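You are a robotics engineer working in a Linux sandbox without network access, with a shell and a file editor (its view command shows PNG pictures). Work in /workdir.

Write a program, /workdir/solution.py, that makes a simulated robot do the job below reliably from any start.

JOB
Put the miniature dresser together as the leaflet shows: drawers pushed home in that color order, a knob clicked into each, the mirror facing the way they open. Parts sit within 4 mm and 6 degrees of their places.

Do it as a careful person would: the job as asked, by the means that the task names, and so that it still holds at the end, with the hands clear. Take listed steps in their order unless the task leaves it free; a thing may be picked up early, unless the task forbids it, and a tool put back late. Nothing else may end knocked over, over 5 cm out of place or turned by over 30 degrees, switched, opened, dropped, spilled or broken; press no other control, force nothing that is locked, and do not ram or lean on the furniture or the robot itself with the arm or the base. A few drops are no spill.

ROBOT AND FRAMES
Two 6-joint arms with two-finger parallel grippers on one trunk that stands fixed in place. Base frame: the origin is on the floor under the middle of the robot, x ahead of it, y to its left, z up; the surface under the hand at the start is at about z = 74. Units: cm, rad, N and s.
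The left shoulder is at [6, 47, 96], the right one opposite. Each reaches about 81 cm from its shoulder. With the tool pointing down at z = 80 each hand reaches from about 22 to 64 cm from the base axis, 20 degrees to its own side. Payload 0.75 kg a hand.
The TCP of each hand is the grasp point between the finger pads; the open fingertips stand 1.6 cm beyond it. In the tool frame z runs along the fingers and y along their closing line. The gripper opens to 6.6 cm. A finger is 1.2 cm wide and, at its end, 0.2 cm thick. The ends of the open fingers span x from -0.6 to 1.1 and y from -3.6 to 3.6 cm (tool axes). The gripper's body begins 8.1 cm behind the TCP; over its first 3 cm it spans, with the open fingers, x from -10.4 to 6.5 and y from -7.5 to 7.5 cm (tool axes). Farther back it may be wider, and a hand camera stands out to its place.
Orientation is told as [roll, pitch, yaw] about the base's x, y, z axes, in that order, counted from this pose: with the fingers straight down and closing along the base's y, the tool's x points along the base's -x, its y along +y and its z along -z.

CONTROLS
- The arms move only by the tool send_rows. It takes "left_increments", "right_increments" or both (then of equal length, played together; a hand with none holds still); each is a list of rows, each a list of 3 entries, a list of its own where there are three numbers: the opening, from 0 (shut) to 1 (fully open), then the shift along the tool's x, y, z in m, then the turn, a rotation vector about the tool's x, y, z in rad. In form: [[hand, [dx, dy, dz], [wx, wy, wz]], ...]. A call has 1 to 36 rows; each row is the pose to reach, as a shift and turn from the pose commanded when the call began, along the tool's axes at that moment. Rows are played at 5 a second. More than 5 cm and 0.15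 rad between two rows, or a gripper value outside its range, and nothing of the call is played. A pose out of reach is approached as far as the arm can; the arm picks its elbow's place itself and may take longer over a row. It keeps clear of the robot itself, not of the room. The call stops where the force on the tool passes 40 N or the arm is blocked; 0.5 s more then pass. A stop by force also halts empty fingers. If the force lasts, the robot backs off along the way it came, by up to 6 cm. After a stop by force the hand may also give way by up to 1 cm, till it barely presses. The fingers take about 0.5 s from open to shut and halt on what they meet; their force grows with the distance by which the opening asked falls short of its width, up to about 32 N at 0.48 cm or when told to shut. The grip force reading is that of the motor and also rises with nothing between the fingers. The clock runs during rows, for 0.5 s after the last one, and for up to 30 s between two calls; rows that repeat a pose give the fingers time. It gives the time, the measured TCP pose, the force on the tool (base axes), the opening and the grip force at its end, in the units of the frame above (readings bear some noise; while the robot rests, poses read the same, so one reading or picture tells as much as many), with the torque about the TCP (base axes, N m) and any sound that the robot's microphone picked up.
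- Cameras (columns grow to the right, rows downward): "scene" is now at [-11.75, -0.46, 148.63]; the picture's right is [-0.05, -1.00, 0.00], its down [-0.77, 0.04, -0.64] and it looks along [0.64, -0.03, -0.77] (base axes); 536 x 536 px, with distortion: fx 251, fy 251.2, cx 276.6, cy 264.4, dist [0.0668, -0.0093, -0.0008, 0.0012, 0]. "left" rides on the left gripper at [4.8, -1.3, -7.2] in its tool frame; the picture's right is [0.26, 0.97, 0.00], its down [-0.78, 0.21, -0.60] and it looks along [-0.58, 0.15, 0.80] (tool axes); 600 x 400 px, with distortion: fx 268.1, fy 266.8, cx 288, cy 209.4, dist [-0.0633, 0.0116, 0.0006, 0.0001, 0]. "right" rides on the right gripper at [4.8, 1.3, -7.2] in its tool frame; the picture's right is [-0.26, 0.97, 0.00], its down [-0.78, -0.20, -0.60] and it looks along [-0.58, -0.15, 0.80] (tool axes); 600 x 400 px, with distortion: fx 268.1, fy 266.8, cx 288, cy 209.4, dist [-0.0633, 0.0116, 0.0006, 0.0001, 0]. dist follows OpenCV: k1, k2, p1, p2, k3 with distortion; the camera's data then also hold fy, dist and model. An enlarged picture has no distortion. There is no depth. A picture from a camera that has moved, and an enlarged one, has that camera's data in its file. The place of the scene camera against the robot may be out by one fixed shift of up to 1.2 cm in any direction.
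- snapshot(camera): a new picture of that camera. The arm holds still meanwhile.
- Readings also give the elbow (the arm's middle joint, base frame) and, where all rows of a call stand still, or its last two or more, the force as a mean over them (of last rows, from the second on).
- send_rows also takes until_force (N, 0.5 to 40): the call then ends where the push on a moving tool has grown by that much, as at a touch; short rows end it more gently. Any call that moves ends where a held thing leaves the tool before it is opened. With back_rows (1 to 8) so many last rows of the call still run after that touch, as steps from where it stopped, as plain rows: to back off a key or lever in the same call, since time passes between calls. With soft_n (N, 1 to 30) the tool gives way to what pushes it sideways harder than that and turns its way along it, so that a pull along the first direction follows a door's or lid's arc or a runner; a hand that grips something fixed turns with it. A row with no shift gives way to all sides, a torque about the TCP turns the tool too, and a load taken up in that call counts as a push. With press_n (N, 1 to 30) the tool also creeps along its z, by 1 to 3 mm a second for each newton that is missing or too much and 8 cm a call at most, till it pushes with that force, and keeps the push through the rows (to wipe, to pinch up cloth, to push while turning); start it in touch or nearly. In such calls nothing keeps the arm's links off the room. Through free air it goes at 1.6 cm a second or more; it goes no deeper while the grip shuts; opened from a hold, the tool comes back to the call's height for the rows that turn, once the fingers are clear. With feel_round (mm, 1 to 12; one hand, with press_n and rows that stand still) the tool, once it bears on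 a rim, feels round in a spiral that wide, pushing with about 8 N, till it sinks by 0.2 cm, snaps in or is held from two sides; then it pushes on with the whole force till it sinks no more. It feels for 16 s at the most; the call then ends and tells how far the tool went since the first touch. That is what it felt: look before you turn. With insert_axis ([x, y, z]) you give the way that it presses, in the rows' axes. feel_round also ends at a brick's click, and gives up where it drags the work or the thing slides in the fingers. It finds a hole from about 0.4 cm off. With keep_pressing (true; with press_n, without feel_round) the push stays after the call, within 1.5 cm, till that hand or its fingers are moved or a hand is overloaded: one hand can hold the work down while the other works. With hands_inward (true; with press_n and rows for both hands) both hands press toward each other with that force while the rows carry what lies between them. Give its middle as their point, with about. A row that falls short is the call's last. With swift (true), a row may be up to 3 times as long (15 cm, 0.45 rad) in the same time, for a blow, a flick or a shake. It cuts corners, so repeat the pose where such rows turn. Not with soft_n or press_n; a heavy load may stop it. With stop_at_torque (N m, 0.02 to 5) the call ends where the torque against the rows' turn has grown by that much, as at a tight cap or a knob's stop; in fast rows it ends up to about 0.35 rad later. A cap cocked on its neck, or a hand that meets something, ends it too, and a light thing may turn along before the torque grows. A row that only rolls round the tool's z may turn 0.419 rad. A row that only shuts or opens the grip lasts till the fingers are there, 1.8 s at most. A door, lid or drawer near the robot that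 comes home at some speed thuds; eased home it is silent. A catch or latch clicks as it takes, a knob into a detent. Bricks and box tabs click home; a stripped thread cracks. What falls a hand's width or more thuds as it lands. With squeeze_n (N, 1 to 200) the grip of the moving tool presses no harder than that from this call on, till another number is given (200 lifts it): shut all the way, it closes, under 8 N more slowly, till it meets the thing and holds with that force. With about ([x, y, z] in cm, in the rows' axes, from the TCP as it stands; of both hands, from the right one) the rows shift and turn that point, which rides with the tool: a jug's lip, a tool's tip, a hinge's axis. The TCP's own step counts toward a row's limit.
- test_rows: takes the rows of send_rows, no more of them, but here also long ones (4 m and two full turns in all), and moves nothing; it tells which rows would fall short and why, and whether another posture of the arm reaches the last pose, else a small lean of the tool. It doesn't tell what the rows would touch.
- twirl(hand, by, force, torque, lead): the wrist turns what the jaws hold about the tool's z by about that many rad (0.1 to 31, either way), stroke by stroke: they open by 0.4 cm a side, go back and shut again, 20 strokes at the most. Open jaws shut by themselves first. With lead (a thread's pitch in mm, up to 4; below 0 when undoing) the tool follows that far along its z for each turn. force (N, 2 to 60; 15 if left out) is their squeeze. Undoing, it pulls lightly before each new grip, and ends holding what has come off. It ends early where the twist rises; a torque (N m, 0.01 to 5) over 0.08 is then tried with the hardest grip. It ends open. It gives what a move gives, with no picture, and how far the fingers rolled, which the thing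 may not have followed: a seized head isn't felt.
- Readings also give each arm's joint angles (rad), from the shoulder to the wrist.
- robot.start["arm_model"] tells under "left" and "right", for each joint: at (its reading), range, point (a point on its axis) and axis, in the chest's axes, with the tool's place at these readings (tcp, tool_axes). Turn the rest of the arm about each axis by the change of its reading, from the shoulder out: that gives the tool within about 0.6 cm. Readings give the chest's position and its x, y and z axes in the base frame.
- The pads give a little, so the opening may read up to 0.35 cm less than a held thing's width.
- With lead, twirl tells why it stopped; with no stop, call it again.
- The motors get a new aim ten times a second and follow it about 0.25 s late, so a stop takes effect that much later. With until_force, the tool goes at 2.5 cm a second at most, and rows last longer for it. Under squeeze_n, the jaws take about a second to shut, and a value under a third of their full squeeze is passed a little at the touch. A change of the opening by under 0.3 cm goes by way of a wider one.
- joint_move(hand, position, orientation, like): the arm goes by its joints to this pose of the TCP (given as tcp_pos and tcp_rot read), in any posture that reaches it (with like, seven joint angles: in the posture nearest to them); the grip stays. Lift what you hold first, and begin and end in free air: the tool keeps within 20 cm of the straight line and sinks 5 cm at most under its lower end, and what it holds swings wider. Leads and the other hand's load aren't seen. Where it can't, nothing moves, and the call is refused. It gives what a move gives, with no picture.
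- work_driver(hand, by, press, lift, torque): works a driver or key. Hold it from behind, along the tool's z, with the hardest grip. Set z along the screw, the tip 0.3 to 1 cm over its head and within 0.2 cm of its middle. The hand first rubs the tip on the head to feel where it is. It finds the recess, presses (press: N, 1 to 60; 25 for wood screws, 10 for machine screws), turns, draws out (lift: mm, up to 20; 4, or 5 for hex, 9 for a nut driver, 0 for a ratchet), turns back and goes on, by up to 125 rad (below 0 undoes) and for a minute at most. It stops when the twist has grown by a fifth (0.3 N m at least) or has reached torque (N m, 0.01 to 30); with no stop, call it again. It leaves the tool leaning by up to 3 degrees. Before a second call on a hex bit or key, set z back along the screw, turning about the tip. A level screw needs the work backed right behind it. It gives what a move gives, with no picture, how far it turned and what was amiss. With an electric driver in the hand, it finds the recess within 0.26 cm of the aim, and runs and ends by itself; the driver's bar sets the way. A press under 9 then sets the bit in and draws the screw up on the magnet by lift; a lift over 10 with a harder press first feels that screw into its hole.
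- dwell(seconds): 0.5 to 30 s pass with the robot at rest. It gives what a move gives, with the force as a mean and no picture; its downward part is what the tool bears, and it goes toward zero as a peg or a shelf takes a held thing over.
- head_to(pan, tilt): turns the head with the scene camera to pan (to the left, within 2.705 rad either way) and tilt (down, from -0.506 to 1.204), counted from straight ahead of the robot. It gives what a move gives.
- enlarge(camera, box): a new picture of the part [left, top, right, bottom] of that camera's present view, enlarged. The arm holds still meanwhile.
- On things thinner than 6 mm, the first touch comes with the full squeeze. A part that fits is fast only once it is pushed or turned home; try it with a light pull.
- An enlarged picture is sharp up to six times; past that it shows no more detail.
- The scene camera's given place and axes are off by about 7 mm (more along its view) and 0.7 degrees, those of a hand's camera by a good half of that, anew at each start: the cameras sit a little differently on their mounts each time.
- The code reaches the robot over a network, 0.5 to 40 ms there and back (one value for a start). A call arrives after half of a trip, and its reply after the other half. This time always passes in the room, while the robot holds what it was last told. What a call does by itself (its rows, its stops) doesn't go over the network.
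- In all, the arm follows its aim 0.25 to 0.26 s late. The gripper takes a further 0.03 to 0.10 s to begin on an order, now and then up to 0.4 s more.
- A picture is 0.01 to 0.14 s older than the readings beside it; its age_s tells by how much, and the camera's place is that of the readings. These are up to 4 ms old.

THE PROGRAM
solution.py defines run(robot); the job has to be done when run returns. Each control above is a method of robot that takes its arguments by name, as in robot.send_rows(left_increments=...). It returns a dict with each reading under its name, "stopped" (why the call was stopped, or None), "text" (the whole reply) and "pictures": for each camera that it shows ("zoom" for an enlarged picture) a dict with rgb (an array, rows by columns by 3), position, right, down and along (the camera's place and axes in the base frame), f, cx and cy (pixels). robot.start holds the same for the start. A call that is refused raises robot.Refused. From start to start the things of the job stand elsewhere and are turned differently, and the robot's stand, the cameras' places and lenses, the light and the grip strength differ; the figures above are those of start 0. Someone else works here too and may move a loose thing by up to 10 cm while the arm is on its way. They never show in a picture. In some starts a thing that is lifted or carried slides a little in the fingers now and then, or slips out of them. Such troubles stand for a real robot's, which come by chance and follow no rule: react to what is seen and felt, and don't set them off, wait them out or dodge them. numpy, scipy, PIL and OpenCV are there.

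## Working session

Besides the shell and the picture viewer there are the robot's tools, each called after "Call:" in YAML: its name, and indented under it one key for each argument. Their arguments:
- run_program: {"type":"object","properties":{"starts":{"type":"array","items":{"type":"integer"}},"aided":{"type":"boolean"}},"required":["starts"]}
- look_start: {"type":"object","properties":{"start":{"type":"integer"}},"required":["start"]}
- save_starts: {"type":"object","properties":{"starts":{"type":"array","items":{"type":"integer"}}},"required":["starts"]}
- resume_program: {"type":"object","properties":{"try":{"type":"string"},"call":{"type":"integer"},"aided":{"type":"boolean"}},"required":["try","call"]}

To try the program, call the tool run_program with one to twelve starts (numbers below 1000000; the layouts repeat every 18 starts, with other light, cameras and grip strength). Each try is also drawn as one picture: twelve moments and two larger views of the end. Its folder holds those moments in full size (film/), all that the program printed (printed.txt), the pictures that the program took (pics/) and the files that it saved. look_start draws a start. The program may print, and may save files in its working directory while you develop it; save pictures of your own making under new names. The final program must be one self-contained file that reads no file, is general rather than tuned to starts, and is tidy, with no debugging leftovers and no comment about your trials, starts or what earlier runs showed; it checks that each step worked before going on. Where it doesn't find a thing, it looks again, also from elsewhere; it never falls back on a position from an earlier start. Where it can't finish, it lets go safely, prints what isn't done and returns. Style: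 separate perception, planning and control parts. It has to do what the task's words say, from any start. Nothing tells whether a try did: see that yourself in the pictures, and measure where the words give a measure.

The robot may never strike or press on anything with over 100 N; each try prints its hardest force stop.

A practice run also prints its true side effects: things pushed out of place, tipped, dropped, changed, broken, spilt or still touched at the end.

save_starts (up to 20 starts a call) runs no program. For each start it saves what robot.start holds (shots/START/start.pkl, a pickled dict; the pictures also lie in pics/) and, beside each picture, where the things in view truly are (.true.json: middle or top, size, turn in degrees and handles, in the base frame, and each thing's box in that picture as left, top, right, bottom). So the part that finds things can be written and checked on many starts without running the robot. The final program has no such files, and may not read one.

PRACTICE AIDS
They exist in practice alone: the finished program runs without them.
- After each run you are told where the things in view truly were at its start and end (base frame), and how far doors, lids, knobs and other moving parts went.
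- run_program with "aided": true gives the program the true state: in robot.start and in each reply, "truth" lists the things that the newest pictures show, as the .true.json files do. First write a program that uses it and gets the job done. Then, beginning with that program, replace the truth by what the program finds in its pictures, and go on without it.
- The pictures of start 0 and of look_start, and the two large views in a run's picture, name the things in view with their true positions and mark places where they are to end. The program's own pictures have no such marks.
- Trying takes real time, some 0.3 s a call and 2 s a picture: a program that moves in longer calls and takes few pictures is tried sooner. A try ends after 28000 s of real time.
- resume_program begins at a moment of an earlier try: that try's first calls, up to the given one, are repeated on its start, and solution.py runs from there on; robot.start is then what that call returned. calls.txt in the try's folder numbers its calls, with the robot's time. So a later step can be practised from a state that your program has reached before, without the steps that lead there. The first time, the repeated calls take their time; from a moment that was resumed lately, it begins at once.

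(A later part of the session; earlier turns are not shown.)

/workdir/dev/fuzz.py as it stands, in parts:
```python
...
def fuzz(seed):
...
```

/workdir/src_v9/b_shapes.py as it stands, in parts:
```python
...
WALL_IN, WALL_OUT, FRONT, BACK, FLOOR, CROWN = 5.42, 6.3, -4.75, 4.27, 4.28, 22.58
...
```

Call:
run_program:
  starts: [39,44,29,33,22,23,24,31]
  aided: true

```text
start 39: the program ran to its end; ended at 1310 s after 494 calls; force stops 0; side effects: mini drawer3 on the floor; picture: runs/026_start39/film.png
truly, at the start (base frame, cm): miniature dresser middle [55.3, -8.7, 85.7], turned -93.0 degrees; shelf board middle [45.0, -23.7, 78.6], turned -90.0 degrees; shelf board middle [51.0, -23.7, 78.6], turned -90.0 degrees; shelf board middle [57.0, -23.7, 78.6], turned -90.0 degrees; dresser top middle [53.2, -42.1, 75.2], turned -163.0 degrees; oval mirror middle [39.0, -23.7, 78.3], turned -90.0 degrees; blue drawer middle [42.0, 20.4, 78.4], turned 111.0 degrees; teal drawer middle [50.0, 4.0, 78.4], turned 2.0 degrees; green drawer middle [57.6, 19.2, 78.4], turned 99.0 degrees; cream drawer middle [45.8, -6.8, 78.4], turned 92.0 degrees; copper knob middle [42.1, -32.2, 75.4], turned -130.0 degrees; copper knob middle [37.5, -40.7, 75.8], turned 90.0 degrees; copper knob middle [32.0, -38.3, 75.4], turned 56.0 degrees; copper knob middle [36.8, -11.4, 75.4], turned 109.0 degrees; leaflet middle [69.2, 10.3, 99.5], turned -90.0 degrees; door key middle [41.3, 32.5, 77.5], turned -90.0 degrees
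truly, at the end (base frame, cm): miniature dresser middle [44.6, -7.3, 85.7], turned -90.0 degrees; shelf board middle [44.4, -7.4, 82.7], turned 90.0 degrees; shelf board middle [44.4, -7.4, 87.4], turned -90.0 degrees; shelf board middle [44.4, -7.4, 92.1], turned -90.0 degrees; dresser top middle [44.6, -7.3, 97.8], turned -90.0 degrees; oval mirror middle [39.0, -23.7, 78.3], turned -90.0 degrees; blue drawer middle [42.0, 20.4, 78.4], turned 111.0 degrees; teal drawer middle [31.4, 12.2, 78.4], turned 90.0 degrees; green drawer middle [57.6, 19.2, 78.4], turned 99.0 degrees; cream drawer middle [39.5, -16.2, 2.0], turned 2.0 degrees; copper knob middle [42.1, -32.2, 75.4], turned -130.0 degrees; copper knob middle [37.5, -40.7, 75.8], turned 90.0 degrees; copper knob middle [32.0, -38.3, 75.4], turned 56.0 degrees; copper knob middle [42.5, -35.6, 75.8], turned 41.0 degrees; door key middle [41.3, 32.5, 77.5], turned -90.0 degrees; thumb nut middle [38.0, 39.0, 74.8], turned 90.0 degrees
lay the carcass down: the right arm stopped: stopped in row 26 (right hand): the held thing left the tool; the commanded pose is now the measured one
fit the cream drawer: the cream is not to be found
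fit the cream drawer: the cream is not to be found
fit the cream drawer: the cream is not to be found
fit the cream drawer: the cream is not to be found
fit the cream drawer: the cream is not to be found
fit the cream drawer: the cream is not to be found
fit the cream drawer: the cream is not to be found
Not done: fit the cream drawer; fit the green drawer; fit the teal drawer; fit the blue drawer; fit the blue drawer's knob; fit the teal drawer's knob; fit the green drawer's knob; fit the cream drawer's knob; fit the mirror
== end #494 t=1310 real=2409

start 44: the program ran to its end; ended at 1200 s after 792 calls; force stops 0; side effects: none; picture: runs/026_start44/film.png
truly, at the start (base frame, cm): miniature dresser middle [50.3, -3.2, 85.7], turned -87.0 degrees; shelf board middle [40.0, -18.7, 78.6], turned -90.0 degrees; shelf board middle [46.0, -18.7, 78.6], turned -90.0 degrees; shelf board middle [52.0, -18.7, 78.6], turned -90.0 degrees; dresser top middle [48.8, -35.7, 75.2], turned -22.0 degrees; oval mirror middle [34.0, -18.7, 78.3], turned -90.0 degrees; blue drawer middle [38.6, 11.4, 78.4], turned -142.0 degrees; teal drawer middle [46.2, 34.4, 78.4], turned 179.0 degrees; green drawer middle [33.6, 30.4, 78.4], turned -180.0 degrees; cream drawer middle [48.9, 22.0, 78.4], turned -24.0 degrees; copper knob middle [34.3, -4.2, 75.4], turned 45.0 degrees; copper knob middle [34.8, -0.1, 75.4], turned -62.0 degrees; copper knob middle [39.1, 0.9, 75.4], turned -55.0 degrees; copper knob middle [26.9, -27.8, 75.4], turned 47.0 degrees; leaflet middle [64.2, 15.3, 99.5], turned -90.0 degrees; door key middle [36.3, 37.5, 77.5], turned -90.0 degrees
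truly, at the end (base frame, cm): miniature dresser middle [45.3, -3.5, 85.7], turned -89.0 degrees; shelf board middle [45.0, -3.4, 82.7], turned 91.0 degrees; shelf board middle [45.0, -3.4, 87.4], turned -89.0 degrees; shelf board middle [45.0, -3.5, 92.1], turned -89.0 degrees; dresser top middle [45.2, -3.5, 97.8], turned -89.0 degrees; oval mirror middle [46.4, -3.5, 101.7], turned -89.0 degrees; blue drawer middle [45.0, -3.4, 80.3], turned -89.0 degrees; teal drawer middle [45.0, -3.4, 85.0], turned -89.0 degrees; green drawer middle [45.0, -3.4, 89.7], turned -89.0 degrees; cream drawer middle [45.0, -3.4, 94.4], turned -89.0 degrees; copper knob middle [40.0, -3.5, 85.0], turned 91.0 degrees; copper knob middle [40.0, -3.5, 89.7], turned -89.0 degrees; copper knob middle [40.0, -3.5, 94.4], turned 91.0 degrees; copper knob middle [40.0, -3.5, 80.3], turned 91.0 degrees; door key middle [36.3, 37.5, 77.5], turned -90.0 degrees; thumb nut middle [33.0, 44.0, 74.8], turned 90.0 degrees
fit shelf 1: the shelf does not go home
fit shelf 1: the shelf does not go home
fit the top: the right arm stopped: stopped in row 7 (right hand): the held thing left the tool; the commanded pose is now the measured one
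fit the blue drawer: the left arm stopped: stopped in row 14 (left hand): the held thing left the tool; the commanded pose is now the measured one
fit the blue drawer's knob: the knob and its seat are not where they were thought to be
The dresser is together.
== end #792 t=1200 real=2160

start 29: the program ran to its end; ended at 1119 s after 702 calls; force stops 0; side effects: none; picture: runs/026_start29/film.png
truly, at the start (base frame, cm): miniature dresser middle [39.7, 3.1, 85.7], turned 3.0 degrees; shelf board middle [45.0, -13.7, 78.6], turned -90.0 degrees; shelf board middle [51.0, -13.7, 78.6], turned -90.0 degrees; shelf board middle [57.0, -13.7, 78.6], turned -90.0 degrees; dresser top middle [54.3, -28.4, 75.2], turned 1.0 degrees; oval mirror middle [39.0, -13.7, 78.3], turned -90.0 degrees; blue drawer middle [39.8, 17.0, 78.4], turned -100.0 degrees; teal drawer middle [58.2, 27.8, 78.4], turned -82.0 degrees; green drawer middle [45.7, 30.0, 78.4], turned -68.0 degrees; cream drawer middle [57.6, 16.1, 78.4], turned -17.0 degrees; copper knob middle [32.7, -24.5, 75.4], turned -117.0 degrees; copper knob middle [60.2, -7.3, 75.4], turned -82.0 degrees; copper knob middle [60.6, -20.0, 75.4], turned -47.0 degrees; copper knob middle [34.0, -11.1, 75.4], turned 12.0 degrees; leaflet middle [69.2, 20.3, 99.5], turned -90.0 degrees; door key middle [41.3, 42.5, 77.5], turned -90.0 degrees
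truly, at the end (base frame, cm): miniature dresser middle [45.7, 2.0, 85.7], turned -91.0 degrees; shelf board middle [45.4, 2.1, 82.7], turned -91.0 degrees; shelf board middle [45.4, 2.0, 87.4], turned -91.0 degrees; shelf board middle [45.3, 2.1, 92.1], turned -91.0 degrees; dresser top middle [45.6, 2.0, 97.8], turned -91.0 degrees; oval mirror middle [46.7, 1.9, 101.7], turned -91.0 degrees; blue drawer middle [45.4, 2.2, 80.3], turned -90.0 degrees; teal drawer middle [45.5, 2.1, 85.0], turned -91.0 degrees; green drawer middle [45.5, 2.1, 89.7], turned -91.0 degrees; cream drawer middle [45.5, 2.1, 94.4], turned -91.0 degrees; copper knob middle [40.4, 2.2, 85.0], turned -91.0 degrees; copper knob middle [40.4, 2.2, 89.7], turned 89.0 degrees; copper knob middle [40.4, 2.2, 94.4], turned 89.0 degrees; copper knob middle [40.4, 2.2, 80.3], turned -90.0 degrees; door key middle [41.3, 42.5, 77.5], turned -90.0 degrees; thumb nut middle [38.0, 49.0, 74.8], turned 90.0 degrees
fit the top: the right arm stopped: stopped in row 4 (right hand): the held thing left the tool; the commanded pose is now the measured one
fit the cream drawer: the left arm cannot reach a pose
fit the green drawer: the green slipped out of the fingers
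fit the blue drawer: the left arm stopped: stopped in row 9 (left hand): the held thing left the tool; the commanded pose is now the measured one
The dresser is together.
== end #702 t=1119 real=1971

start 33: the program ran to its end; ended at 1410 s after 293 calls; force stops 0; side effects: none; picture: runs/026_start33/film.png
truly, at the start (base frame, cm): miniature dresser middle [52.6, 3.3, 85.7], turned 93.0 degrees; shelf board middle [45.0, -13.7, 78.6], turned -90.0 degrees; shelf board middle [51.0, -13.7, 78.6], turned -90.0 degrees; shelf board middle [57.0, -13.7, 78.6], turned -90.0 degrees; dresser top middle [52.9, -28.2, 75.2], turned -4.0 degrees; oval mirror middle [39.0, -13.7, 78.3], turned -90.0 degrees; blue drawer middle [36.5, -0.1, 78.4], turned -125.0 degrees; teal drawer middle [58.5, 19.0, 78.4], turned -85.0 degrees; green drawer middle [45.6, 30.0, 78.4], turned 34.0 degrees; cream drawer middle [45.6, 19.2, 78.4], turned 20.0 degrees; copper knob middle [37.5, -25.7, 75.8], turned 90.0 degrees; copper knob middle [40.1, -21.7, 75.4], turned -116.0 degrees; copper knob middle [36.0, -14.4, 75.4], turned 38.0 degrees; copper knob middle [44.4, 3.3, 75.4], turned 2.0 degrees
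truly, at the end (base frame, cm): miniature dresser middle [39.0, 1.9, 80.2], turned -84.0 degrees; shelf board middle [45.0, -13.7, 78.6], turned -90.0 degrees; shelf board middle [51.0, -13.7, 78.6], turned -90.0 degrees; shelf board middle [57.0, -13.7, 78.6], turned -90.0 degrees; dresser top middle [52.9, -28.2, 75.2], turned -4.0 degrees; oval mirror middle [39.0, -13.7, 78.3], turned -90.0 degrees; blue drawer middle [30.4, 19.2, 78.4], turned 90.0 degrees; teal drawer middle [58.5, 19.0, 78.4], turned -85.0 degrees; green drawer middle [45.6, 30.0, 78.4], turned 34.0 degrees; cream drawer middle [45.6, 19.2, 78.4], turned 20.0 degrees; copper knob middle [37.5, -25.7, 75.8], turned 90.0 degrees; copper knob middle [40.1, -21.7, 75.4], turned -116.0 degrees; copper knob middle [36.0, -14.4, 75.4], turned 38.0 degrees; door key middle [41.3, 42.5, 77.5], turned -90.0 degrees; red t-shirt middle [41.6, -52.8, 77.4], its own corners (two of the hem, then the upper outer ends) [[32.8, -49.4, 74.2], [42.8, -62.1, 74.1], [45.2, -54.5, 74.1], [37.6, -44.3, 74.1]], the middle of its top edge [48.5, -48.3, 75.0], 21% lying open; thumb nut middle [38.0, 49.0, 74.8], turned 90.0 degrees
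lay the carcass down: the carcass is not where it was thought to be
lay the carcass down: the carcass is not to be found
lay the carcass down: the carcass is not to be found
lay the carcass down: no way to move the carcass
lay the carcass down: the carcass is not to be found
lay the carcass down: the carcass is not to be found
lay the carcass down: the carcass is not to be found
Not done: lay the carcass down; fit shelf 1; fit shelf 2; fit shelf 3; stand the carcass up; fit the top; fit the cream drawer; fit the green drawer; fit the teal drawer; fit the blue drawer; fit the blue drawer's knob; fit the teal drawer's knob; fit the green drawer's knob; fit the cream drawer's knob; fit the mirror
== end #293 t=1410 real=2631

start 22: the program ran to its end; ended at 1037 s after 642 calls; force stops 0; side effects: none; picture: runs/026_start22/film.png
truly, at the start (base frame, cm): miniature dresser middle [44.7, 0.5, 85.7], turned 92.0 degrees; shelf board middle [40.0, -13.7, 78.6], turned -90.0 degrees; shelf board middle [46.0, -13.7, 78.6], turned -90.0 degrees; shelf board middle [52.0, -13.7, 78.6], turned -90.0 degrees; dresser top middle [49.5, -28.4, 75.2], turned 0.0 degrees; oval mirror middle [34.0, -13.7, 78.3], turned -90.0 degrees; blue drawer middle [35.9, 16.8, 78.4], turned -178.0 degrees; teal drawer middle [46.0, 25.5, 78.4], turned 81.0 degrees; green drawer middle [34.9, 33.1, 78.4], turned -125.0 degrees; cream drawer middle [51.6, 11.8, 78.4], turned -171.0 degrees; copper knob middle [30.3, 9.9, 75.4], turned 65.0 degrees; copper knob middle [28.1, -31.6, 75.4], turned -76.0 degrees; copper knob middle [32.5, -2.6, 75.4], turned 136.0 degrees; leaflet middle [64.2, 20.3, 99.5], turned -90.0 degrees; door key middle [36.3, 42.5,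 77.5], turned -90.0 degrees
truly, at the end (base frame, cm): miniature dresser middle [45.9, 1.8, 85.7], turned -91.0 degrees; shelf board middle [45.7, 1.9, 82.7], turned -91.0 degrees; shelf board middle [45.7, 1.9, 87.4], turned -91.0 degrees; shelf board middle [45.6, 1.8, 92.1], turned -91.0 degrees; dresser top middle [45.8, 1.8, 97.8], turned -91.0 degrees; oval mirror middle [47.0, 1.7, 101.7], turned -91.0 degrees; blue drawer middle [45.7, 1.9, 80.3], turned -91.0 degrees; teal drawer middle [45.7, 1.9, 85.0], turned -91.0 degrees; green drawer middle [45.7, 1.9, 89.7], turned -91.0 degrees; cream drawer middle [45.7, 1.9, 94.4], turned -91.0 degrees; copper knob middle [40.7, 2.0, 85.0], turned 89.0 degrees; copper knob middle [40.7, 2.0, 80.3], turned -91.0 degrees; copper knob middle [40.7, 2.0, 89.7], turned 89.0 degrees; copper knob middle [40.7, 2.0, 94.4], turned -91.0 degrees; door key middle [36.3, 42.5, 77.5], turned -90.0 degrees; red t-shirt middle [36.6, -52.8, 77.4], its own corners (two of the hem, then the upper outer ends) [[27.8, -49.4, 74.2], [37.8, -62.1, 74.1], [40.2, -54.5, 74.1], [32.6, -44.3, 74.1]], the middle of its top edge [43.5, -48.3, 75.0], 21% lying open
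The dresser is together.
== end #642 t=1037 real=1895

start 23: the program ran to its end; ended at 392 s after 259 calls; force stops 0; side effects: none; picture: runs/026_start23/film.png
truly, at the start (base frame, cm): miniature dresser middle [50.0, 1.8, 85.7], turned -88.0 degrees; shelf board middle [40.0, -13.7, 78.6], turned -90.0 degrees; shelf board middle [46.0, -13.7, 78.6], turned -90.0 degrees; shelf board middle [52.0, -13.7, 78.6], turned -90.0 degrees; dresser top middle [48.5, -29.8, 75.2], turned -5.0 degrees; oval mirror middle [34.0, -13.7, 78.3], turned -90.0 degrees; blue drawer middle [39.3, 2.6, 78.4], turned 109.0 degrees; teal drawer middle [51.9, 31.5, 78.4], turned -84.0 degrees; green drawer middle [33.2, 20.6, 78.4], turned -89.0 degrees; cream drawer middle [52.1, 13.5, 78.4], turned -12.0 degrees; copper knob middle [27.3, -30.2, 75.4], turned 20.0 degrees; copper knob middle [33.8, -22.1, 74.8], turned -178.0 degrees; copper knob middle [26.7, 6.7, 75.4], turned -89.0 degrees; leaflet middle [64.1, 20.3, 99.5], turned -90.0 degrees; door key middle [36.2, 42.5, 77.5], turned -90.0 degrees; thumb nut middle [33.0, 49.0, 74.8], turned 90.0 degrees
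truly, at the end (base frame, cm): miniature dresser middle [34.1, 8.2, 78.9], turned -91.0 degrees; shelf board middle [31.3, 8.3, 79.2], turned -91.0 degrees; shelf board middle [35.9, 8.2, 79.1], turned -91.0 degrees; shelf board middle [52.0, -13.7, 78.6], turned -90.0 degrees; dresser top middle [48.5, -29.8, 75.2], turned -5.0 degrees; oval mirror middle [34.0, -13.7, 78.3], turned -90.0 degrees; blue drawer middle [26.9, -8.5, 78.4], turned 90.0 degrees; teal drawer middle [51.9, 31.5, 78.4], turned -84.0 degrees; green drawer middle [30.7, 23.6, 78.4], turned 0.0 degrees; cream drawer middle [26.9, 39.3, 78.4], turned -91.0 degrees; copper knob middle [27.3, -30.2, 75.4], turned 20.0 degrees; copper knob middle [33.8, -22.1, 74.8], turned -178.0 degrees; copper knob middle [37.5, -25.7, 75.8], turned 24.0 degrees; copper knob middle [55.7, -11.7, 75.4], turned -87.0 degrees; door key middle [36.2, 42.5, 77.5], turned -90.0 degrees; red t-shirt middle [36.6, -52.8, 77.4], its own corners (two of the hem, then the upper outer ends) [[27.8, -49.4, 74.2], [37.8, -62.1, 74.1], [40.2, -54.5, 74.1], [32.6, -44.3, 74.1]], the middle of its top edge [43.5, -48.2, 75.0], 21% lying open
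fit shelf 3: the right arm cannot reach a pose
fit shelf 3: no way to move the shelf
fit shelf 3: no way to move the shelf
fit shelf 3: no way to move the shelf
fit shelf 3: no way to move the shelf
fit shelf 3: no way to move the shelf
fit shelf 3: no way to move the shelf
Not done: fit shelf 3; stand the carcass up; fit the top; fit the cream drawer; fit the green drawer; fit the teal drawer; fit the blue drawer; fit the blue drawer's knob; fit the teal drawer's knob; fit the green drawer's knob; fit the cream drawer's knob; fit the mirror
== end #259 t=392 real=695

start 24: the program ran to its end; ended at 107 s after 60 calls; force stops 0; side effects: none; picture: runs/026_start24/film.png
truly, at the start (base frame, cm): miniature dresser middle [34.6, 3.1, 85.7], turned -157.0 degrees; shelf board middle [40.0, -18.7, 78.6], turned -90.0 degrees; shelf board middle [46.0, -18.7, 78.6], turned -90.0 degrees; shelf board middle [52.0, -18.7, 78.6], turned -90.0 degrees; dresser top middle [49.2, -35.1, 75.2], turned 175.0 degrees; oval mirror middle [34.0, -18.7, 78.3], turned -90.0 degrees; blue drawer middle [50.5, 30.9, 78.4], turned -24.0 degrees; teal drawer middle [44.7, 18.4, 78.4], turned -12.0 degrees; green drawer middle [31.9, 23.6, 78.4], turned -33.0 degrees; cream drawer middle [49.9, -2.6, 78.4], turned -79.0 degrees; copper knob middle [29.6, -28.8, 75.4], turned 110.0 degrees; copper knob middle [29.2, -17.4, 75.4], turned 71.0 degrees; copper knob middle [54.9, -11.1, 75.4], turned 22.0 degrees; copper knob middle [27.8, -40.3, 75.4], turned -24.0 degrees; leaflet middle [64.2, 15.3, 99.5], turned -90.0 degrees; door key middle [36.3, 37.5, 77.5], turned -90.0 degrees
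truly, at the end (base frame, cm): miniature dresser middle [36.0, -1.0, 78.9], turned -90.0 degrees; shelf board middle [40.0, -18.7, 78.6], turned -90.0 degrees; shelf board middle [46.0, -18.7, 78.6], turned -90.0 degrees; shelf board middle [52.0, -18.7, 78.6], turned -90.0 degrees; dresser top middle [49.2, -35.1, 75.2], turned 175.0 degrees; oval mirror middle [34.0, -18.7, 78.3], turned -90.0 degrees; blue drawer middle [50.5, 30.9, 78.4], turned -24.0 degrees; teal drawer middle [44.7, 18.4, 78.4], turned -12.0 degrees; green drawer middle [31.9, 23.6, 78.4], turned -33.0 degrees; cream drawer middle [26.1, -27.7, 78.4], turned -90.0 degrees; copper knob middle [29.6, -28.8, 75.4], turned 110.0 degrees; copper knob middle [29.2, -17.4, 75.4], turned 71.0 degrees; copper knob middle [54.9, -11.1, 75.4], turned 22.0 degrees; copper knob middle [27.8, -40.3, 75.4], turned -24.0 degrees; leaflet middle [64.2, 15.3, 99.5], turned -90.0 degrees; door key middle [36.3, 37.5, 77.5], turned -90.0 degrees
lay the carcass down: the left arm cannot reach a pose
lay the carcass down: the left arm cannot reach a pose
fit shelf 1: the left arm cannot reach a pose
fit shelf 1: the left arm cannot reach a pose
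fit shelf 1: the left arm cannot reach a pose
fit shelf 1: the left arm cannot reach a pose
fit shelf 1: the left arm cannot reach a pose
Not done: fit shelf 1; fit shelf 2; fit shelf 3; stand the carcass up; fit the top; fit the cream drawer; fit the green drawer; fit the teal drawer; fit the blue drawer; fit the blue drawer's knob; fit the teal drawer's knob; fit the green drawer's knob; fit the cream drawer's knob; fit the mirror
== end #60 t=106 real=176

start 31: the program ran to its end; ended at 272 s after 181 calls; force stops 0; side effects: mini shelf1 is still touched; picture: runs/026_start31/film.png
truly, at the start (base frame, cm): miniature dresser middle [53.9, 7.2, 85.7], turned -87.0 degrees; shelf board middle [45.0, -8.7, 78.6], turned -90.0 degrees; shelf board middle [51.0, -8.7, 78.6], turned -90.0 degrees; shelf board middle [57.0, -8.7, 78.6], turned -90.0 degrees; dresser top middle [54.6, -23.5, 75.2], turned 0.0 degrees; oval mirror middle [39.0, -8.7, 78.3], turned -90.0 degrees; blue drawer middle [47.6, 21.5, 78.4], turned -156.0 degrees; teal drawer middle [47.3, 39.2, 78.4], turned -52.0 degrees; green drawer middle [32.8, 13.4, 78.4], turned -101.0 degrees; cream drawer middle [35.7, 29.6, 78.4], turned 55.0 degrees; copper knob middle [33.1, -26.9, 75.4], turned 135.0 degrees; copper knob middle [43.9, 6.3, 75.4], turned -4.0 degrees; copper knob middle [45.9, -26.3, 74.8], turned 91.0 degrees
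truly, at the end (base frame, cm): miniature dresser middle [38.6, 7.6, 78.9], turned -89.0 degrees; shelf board middle [35.8, 7.6, 79.2], turned -89.0 degrees; shelf board middle [40.2, 8.1, 90.2], turned -90.0 degrees; shelf board middle [57.0, -8.7, 78.6], turned -90.0 degrees; dresser top middle [54.6, -23.5, 75.2], turned 0.0 degrees; oval mirror middle [39.0, -8.7, 78.3], turned -90.0 degrees; blue drawer middle [47.6, 21.5, 78.4], turned -156.0 degrees; teal drawer middle [47.3, 39.2, 78.4], turned -52.0 degrees; green drawer middle [33.3, 45.0, 78.4], turned 60.0 degrees; cream drawer middle [35.7, 29.6, 78.4], turned 55.0 degrees; copper knob middle [33.1, -26.9, 75.4], turned 135.0 degrees; copper knob middle [42.6, -25.7, 75.8], turned -118.0 degrees; copper knob middle [45.9, -26.3, 74.8], turned 91.0 degrees; leaflet middle [69.2, 25.3, 99.5], turned -90.0 degrees; door key middle [41.3, 47.5, 77.5], turned -90.0 degrees; thumb nut middle [38.0, 59.5, 74.8], turned 90.0 degrees
fit shelf 2: the right arm cannot reach a pose
fit shelf 2: no way to move the shelf
fit shelf 2: no way to move the shelf
fit shelf 2: no way to move the shelf
fit shelf 2: the right arm cannot reach a pose
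fit shelf 2: the right arm cannot reach a pose
fit shelf 2: the right arm cannot reach a pose
Not done: fit shelf 2; fit shelf 3; stand the carcass up; fit the top; fit the cream drawer; fit the green drawer; fit the teal drawer; fit the blue drawer; fit the blue drawer's knob; fit the teal drawer's knob; fit the green drawer's knob; fit the cream drawer's knob; fit the mirror
== end #181 t=272 real=479
```

```bash
cd /workdir
cat /tmp/f1.txt | cut -c1-330
```

```text
0 OK  site (28.0, 2.0) teL knR knR knR knR caL* caR* caL shR shR shR caL toR* toR crL grL teL* <moved> teL* teL blL knR knR knR knR miR 48s  
1 BAD site (24.0, 1.0) knR knR knR caL*(18s) grL caL shR shR shR caL 127s ['lay the carcass down: no way to move the carcass', 'fit the top: no way to move the top'] 
2 OK  site (24.0, 2.0) crL teR knR caR* caL shR shR shR caL toR* toR crL grL teR* teR blL <moved> blL knR knR knR knR miR 57s  
3 BAD site (24.0, 3.0) teL knR caL shR shR shR caL toR* toR crL grL teL* teL blL knR knR knR 52s ["fit the cream drawer's knob: no way to move the knob"] 
4 OK  site (24.0, 2.0) crL grL knR caL* caL shR shR shR caL toR* toR crL grL teL* <moved> teL* teR blL knR knR knR knR !strain(straight) miR 67s  
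5 BAD site (24.0, 7.0) knL knR caL* caL shR shR shR caL toR crL grL teL* teL <moved> teL blL knR knR knL 70s ["fit the cream drawer's knob: no way to move the knob"] 
6 OK  site (24.0, 10.0) teL blL caL shR shR shR caL toR* toR crL grL teL* teL blR knL knR knR knR miL 54s  
7 OK  site (28.0, 5.0) grL caL* caL shR shR shR caL toR* toR crL grL teL* teL blL knR knR knR knR miR 33s  
8 OK  site (24.0, 7.0) grR* grR knR !strain(straight) caL shR shR shR caL toR* toL crL grR teL* teL <moved> teL blL knL knR knR knR miL miR 72s ['fit the mirror: no free way for the left arm'] 
9 BAD site (28.0, 2.0) grL blL knR caL shR shR shR caL toR <moved> toR* toR crL grL teL* teL blL* blL knR knR knR 62s ["fit the cream drawer's knob: no way to move the knob"] 
10 BAD site (28.0, 2.0) teL knR caR shR shR shR caL toR crL grL teL* teL blL* blL knR <moved> knR knR knR 74s ["fit the cream drawer's knob: no way to move the knob"] 
11 BAD site (24.0, -8.0) crL blL caR <moved> caR shR shR shR caR toR crL grR teR blL* blL knR knR knR 56s ["fit the cream drawer's knob: no way to move the knob"] 
12 OK  site (24.0, 6.0) crL blL knL knL caL shR shR shR caL toR crL grL <moved> grL teL blL* blL knR knR knR knL miL miR 58s ['fit the mirror: no free way for the left arm'] 
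13 OK  site (28.0, 2.0) teL knR knR caL* caL shR shR shR caL toR crL grL teL* teL blL* blL knR knR knR knR miR 53s  
14 OK  site (24.0, 7.0) blL knR knL <moved> knR knL(10s) caL shR shR shR caL toR* toR crL grL teL blL* blL knR knR knL knL miR 63s  
15 OK  site (28.0, 2.0) grL knR knR caL* caL shR shR shR knR caL toR crL grL teL* teL blL knR knR knR knR miR 82s  
16 BAD site (28.0, -8.0) knR caR shR shR shR caR toR crL grL* grL 28s ['fit the teal drawer: no way to move the teal'] 
17 OK  site (28.0, 3.0) teL blL knR caL* caL shR shR shR knR caL toR crL grL teL* teL <moved> teL blL knR knR knR knR miR 77s  
18 BAD site (24.0, 2.0) caL* caL shR shR shR caL toR crL grL teL* teL blL* blL knR knR knR 56s ["fit the cream drawer's knob: no way to move the knob"] 
19 BAD site (29.0, 1.0) teL knR caR shR shR shR caR toR crL grL teL blL* <moved> blL* blL knR knR knR 61s ["fit the cream drawer's knob: no way to move the knob"] 
20 OK  site (24.0, 6.0) caL*(15s) knR caL*(25s) blL caL shR shR shR caL toR crL grL teL* teL blL* blL knR <moved> knR knR knR knR miL miR 285s ['lay the carcass down: no way to move the carcass', 'fit the mirror: no free way for the left arm'] 
21 BAD site (24.0, 7.0) knR knR caL shR shR shR caL toR crL grL teL blL* blL knR knR knR 63s ["fit the cream drawer's knob: no way to move the knob"] 
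22 OK  site (24.0, 2.0) grL knR caL shR shR shR caR toR crL grL teL* teL blR blR blR <moved> blL* blL knR knR knR knR miR 54s ['fit the blue drawer: no free way for the right arm'] 
23 BAD site (28.0, 5.0) teL <moved> teL blL knR(8s) knR caL*(39s) 234s ['lay the carcass down: no way to move the carcass'] 
24 BAD site (24.0, 2.0) knR knR caL* caL shR shR shR caL <moved> caL toR* toR crL grL* grL teL* teL blL knR knR knR 74s ["fit the cream drawer's knob: no way to move the knob"] 
25 OK  site (30.0, -10.0) teL knR caR* caR shR shR shR blR* blL caR <moved> caR toR crL grL teL* teL blL* blL knR knR knR knR miR 64s  
26 OK  site (24.0, -3.0) crL knR caR*(58s) caR*(30s) caR*(40s) caR*(33s) knR knL knL caR shR shR shR caR toR crL grL* <moved> grL teL* teL blL* blL knR knR knR knL miR 275s ['lay the carcass down: too many changes of grip on the carcass'] 
27 OK  site (28.0, 2.0) knR <moved> knR caL shR shR shR grL caL toR crL grL teL blL knR knR knR knR miR 59s  
28 BAD site (28.0, 2.0)  304s ['lay the carcass down: no way to move the carcass'] 
29 BAD site (24.0, -3.0) crL knR caR shR shR shR caR toR crL grL* grL teL* teL blL knR 74s ["fit the teal drawer's knob: no way to move the knob"] 
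30 BAD site (24.0, 6.0) knR knR caL* <moved> knR caL* caL shR shR shR caL toR* toR crL grL* grR teL blL* blL knR knR knR 59s ["fit the cream drawer's knob: no way to move the knob"] 
31 OK  site (24.0, -3.0) knR knR caL shR shR shR caR toR* toR crL grL <moved> grL teL blL knR knR knR knR miR 36s  
```

```bash
cd /workdir; for s in 39 44 29; do echo "### $s"; grep -B7 -A6 -E 'held thing left|slipped' runs/026_start$s/trace.txt | grep -v '^==' | cut -c1-190; done
```

```text
### 39
   #25 look r 0.84/580 hand 0.32 0.4  2.3s 
   #27 look r 0.88/559 hand 0.31 0.7  1.6s 
   #31 survey missing [] moved [] 5.5s
   plan cream right last=True from [47. -7. 84.] along [-0.    0.17 -0.98] to [ 32. -25.  84.] along [-0.   -0.17 -0.98] cam [-0.   -0.98  0.17] 1.0s
   #33 look r 0.89/381 hand 0.22 0.2 | cream q0.97 0.08 0.2  2.0s 
   #36 fingers (0,) -> 3.98
   #38 STOP stopped in row 26 (right hand): the held thing left the tool; the commanded pose is now the measured one
   #38 TEXT heard: thud, thud
lay the carcass down: the right arm stopped: stopped in row 26 (right hand): the held thing left the tool; the commanded pose is now the measured one
   #39 TEXT heard: thud, thud
   #40 fingers (5.8,) -> 5.74
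   #46 survey missing ['cream'] moved [] 22.0s
   plan teal left last=True from [50.  4. 84.] along [ 0.34  0.01 -0.94] to [32. 12. 84.] along [ 0.    0.34 -0.94] cam [0.   0.94 0.34] 0.8s
   #48 look l 0.92/209 hand 0.06 0.3 | teal q0.96 0.12 0.5  1.6s 
### 44
   #328 look r 0.73/291 hand 0.16 0.4 | top q0.82 0.05 0.2  1.6s 
   #330 fingers (4.2,) -> 4.22
   #332 look r 0.75/313 hand 0.12 0.2 | top q0.89 0.14 0.1  1.8s 
   #336 survey missing [] moved [] 4.0s
   plan top right last=True from [ 47. -35.  77.] along [ 0.   -0.5  -0.87] to [47. -5. 99.] along [-0.    0.5  -0.87] cam [-0.01  0.87  0.5 ] 1.0s
   #338 look r 0.78/321 hand 0.15 0.2 | top q0.86 0.16 0.1  2.4s 
   #341 fingers (0,) -> 2.32
   #343 STOP stopped in row 7 (right hand): the held thing left the tool; the commanded pose is now the measured one
fit the top: the right arm stopped: stopped in row 7 (right hand): the held thing left the tool; the commanded pose is now the measured one
   #345 fingers (4.2,) -> 4.18
   #351 survey missing [] moved [] 6.4s
   plan top right last=True from [ 48. -34.  77.] along [-0.01 -0.5  -0.87] to [47. -5. 99.] along [-0.    0.5  -0.87] cam [-0.01  0.87  0.5 ] 1.3s
   #353 look r 0.77/321 hand 0.14 0.2 | top q0.87 0.19 0.1  1.4s 
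   #356 fingers (0,) -> 2.32
--
   #501 look l 0.83/382 0.82/707 hand 0.05 0.2 | teal q0.89 0.25 1.4 | carcass q0.86 0.03 0.1  4.3s 
   #506 look l 0.77/308 0.81/580 hand 0.04 0.2 | teal q0.94 0.19 0.5 | carcass q0.86 0.29 1.2  3.8s 
   #510 survey missing [] moved [] 4.1s
   plan blue left last=False from [40. 11. 84.] along [-0.14 -0.1  -0.98] to [39. 18. 84.] along [-0.09  0.15 -0.98] cam [-0.49  0.85  0.17] 0.6s
   #512 look l 0.92/120 hand 0.08 0.1 | blue q0.96 0.07 0.1  1.2s 
   #515 fingers (0,) -> 3.98
   #517 STOP stopped in row 14 (left hand): the held thing left the tool; the commanded pose is now the measured one
fit the blue drawer: the left arm stopped: stopped in row 14 (left hand): the held thing left the tool; the commanded pose is now the measured one
   #518 fingers (5.8,) -> 5.80
   #525 survey missing [] moved [] 8.5s
   plan blue left last=False from [48. 20. 78.] along [-0.27 -0.42 -0.87] to [37. 26. 78.] along [ 0.25  0.43 -0.87] cam [-0.43 -0.75 -0.5 ] 0.3s
   #527 look l 0.92/204 hand 0.08 0.2 | blue q0.79 0.11 0.1  2.5s 
   #530 fingers (0,) -> 0.32
### 29
   #228 look r 0.76/324 hand 0.07 0.4 | top q0.79 0.04 0.2  1.7s 
   #230 fingers (4.2,) -> 4.22
   #232 look r 0.79/356 hand 0.06 0.1 | top q0.82 0.03 0.1  1.5s 
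   #236 survey missing [] moved [] 5.5s
   plan top right last=True from [ 49. -16.  78.] along [-0.    0.64 -0.77] to [47. -0. 99.] along [-0.    0.64 -0.77] cam [-0.01  0.77  0.64] 0.2s
   #238 look r 0.82/313 hand 0.19 0.4 | top q0.87 0.03 0.1  1.8s 
   #241 fingers (0,) -> 2.31
   #242 STOP stopped in row 4 (right hand): the held thing left the tool; the commanded pose is now the measured one
fit the top: the right arm stopped: stopped in row 4 (right hand): the held thing left the tool; the commanded pose is now the measured one
   #244 fingers (4.2,) -> 4.22
   #250 survey missing [] moved [] 6.1s
   plan top right last=True from [ 49. -16.  78.] along [-0.03  0.77 -0.64] to [47.  0. 99.] along [-0.    0.77 -0.64] cam [ 0.01 -0.64 -0.77] 0.3s
   #252 look r 0.84/442 hand 0.08 0.1 | top q0.90 0.08 0.0  2.6s 
   #255 fingers (0,) -> 2.31
--
   #335 look l 0.79/267 0.85/650 hand 0.09 0.3 | cream q0.84 0.14 0.5 | carcass q0.79 0.05 0.2  3.6s 
   #340 look l 0.77/247 0.84/552 hand 0.08 0.2 | cream q0.89 0.20 0.7 | carcass q0.78 0.04 0.2  3.3s 
   #345 survey missing [] moved [] 3.7s
   plan green left last=True from [46. 30. 84.] along [ 0.19 -0.46 -0.87] to [35.  2. 90.] along [ 0.87 -0.49 -0.  ] cam [-0.49 -0.87  0.  ] 1.2s
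   #347 look l 0.88/267 hand 0.11 0.6 | green q0.97 0.10 0.3  1.7s 
   #350 fingers (0,) -> 3.99
fit the green drawer: the green slipped out of the fingers
   #352 fingers (5.8,) -> 5.82
   #359 survey missing [] moved [] 7.1s
   plan green left last=True from [47. 30. 84.] along [ 0.2  -0.46 -0.87] to [35.  2. 90.] along [ 0.87 -0.49 -0.  ] cam [-0.49 -0.87  0.  ] 1.2s
   #361 look l 0.87/275 hand 0.07 0.5 | green q0.96 0.08 0.4  1.8s 
   #364 fingers (0,) -> 3.99
--
   #443 look l 0.81/337 0.77/638 hand 0.06 0.4 | teal q0.97 0.14 1.1 | carcass q0.84 0.39 1.4  4.1s 
   #448 look l 0.80/355 0.76/634 hand 0.12 0.2 | teal q0.97 0.31 0.2 | carcass q0.84 0.00 0.2  3.6s 
   #452 survey missing [] moved [] 3.6s
   plan blue left last=False from [41. 16. 84.] along [-0.04 -0.17 -0.98] to [37. 28. 84.] along [-0.15  0.09 -0.98] cam [-0.85  0.49  0.17] 0.5s
   #454 look l 0.98/72 hand 0.02 0.1 | blue q0.95 0.01 0.2  1.8s 
   #457 fingers (0,) -> 3.99
   #459 STOP stopped in row 9 (left hand): the held thing left the tool; the commanded pose is now the measured one
fit the blue drawer: the left arm stopped: stopped in row 9 (left hand): the held thing left the tool; the commanded pose is now the measured one
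   #460 fingers (5.8,) -> 5.76
   #467 survey missing [] moved [] 6.1s
   plan blue left last=False from [46. 32. 85.] along [-0.14 -0.68 -0.72] to [42. 33. 83.] along [ 0.35 -0.61 -0.71] cam [ 0.35 -0.61  0.71] 0.5s
   #469 look l 0.86/204 hand 0.07 0.3 | blue q0.84 0.02 0.2  1.5s 
   #472 fingers (0,) -> 3.95
```

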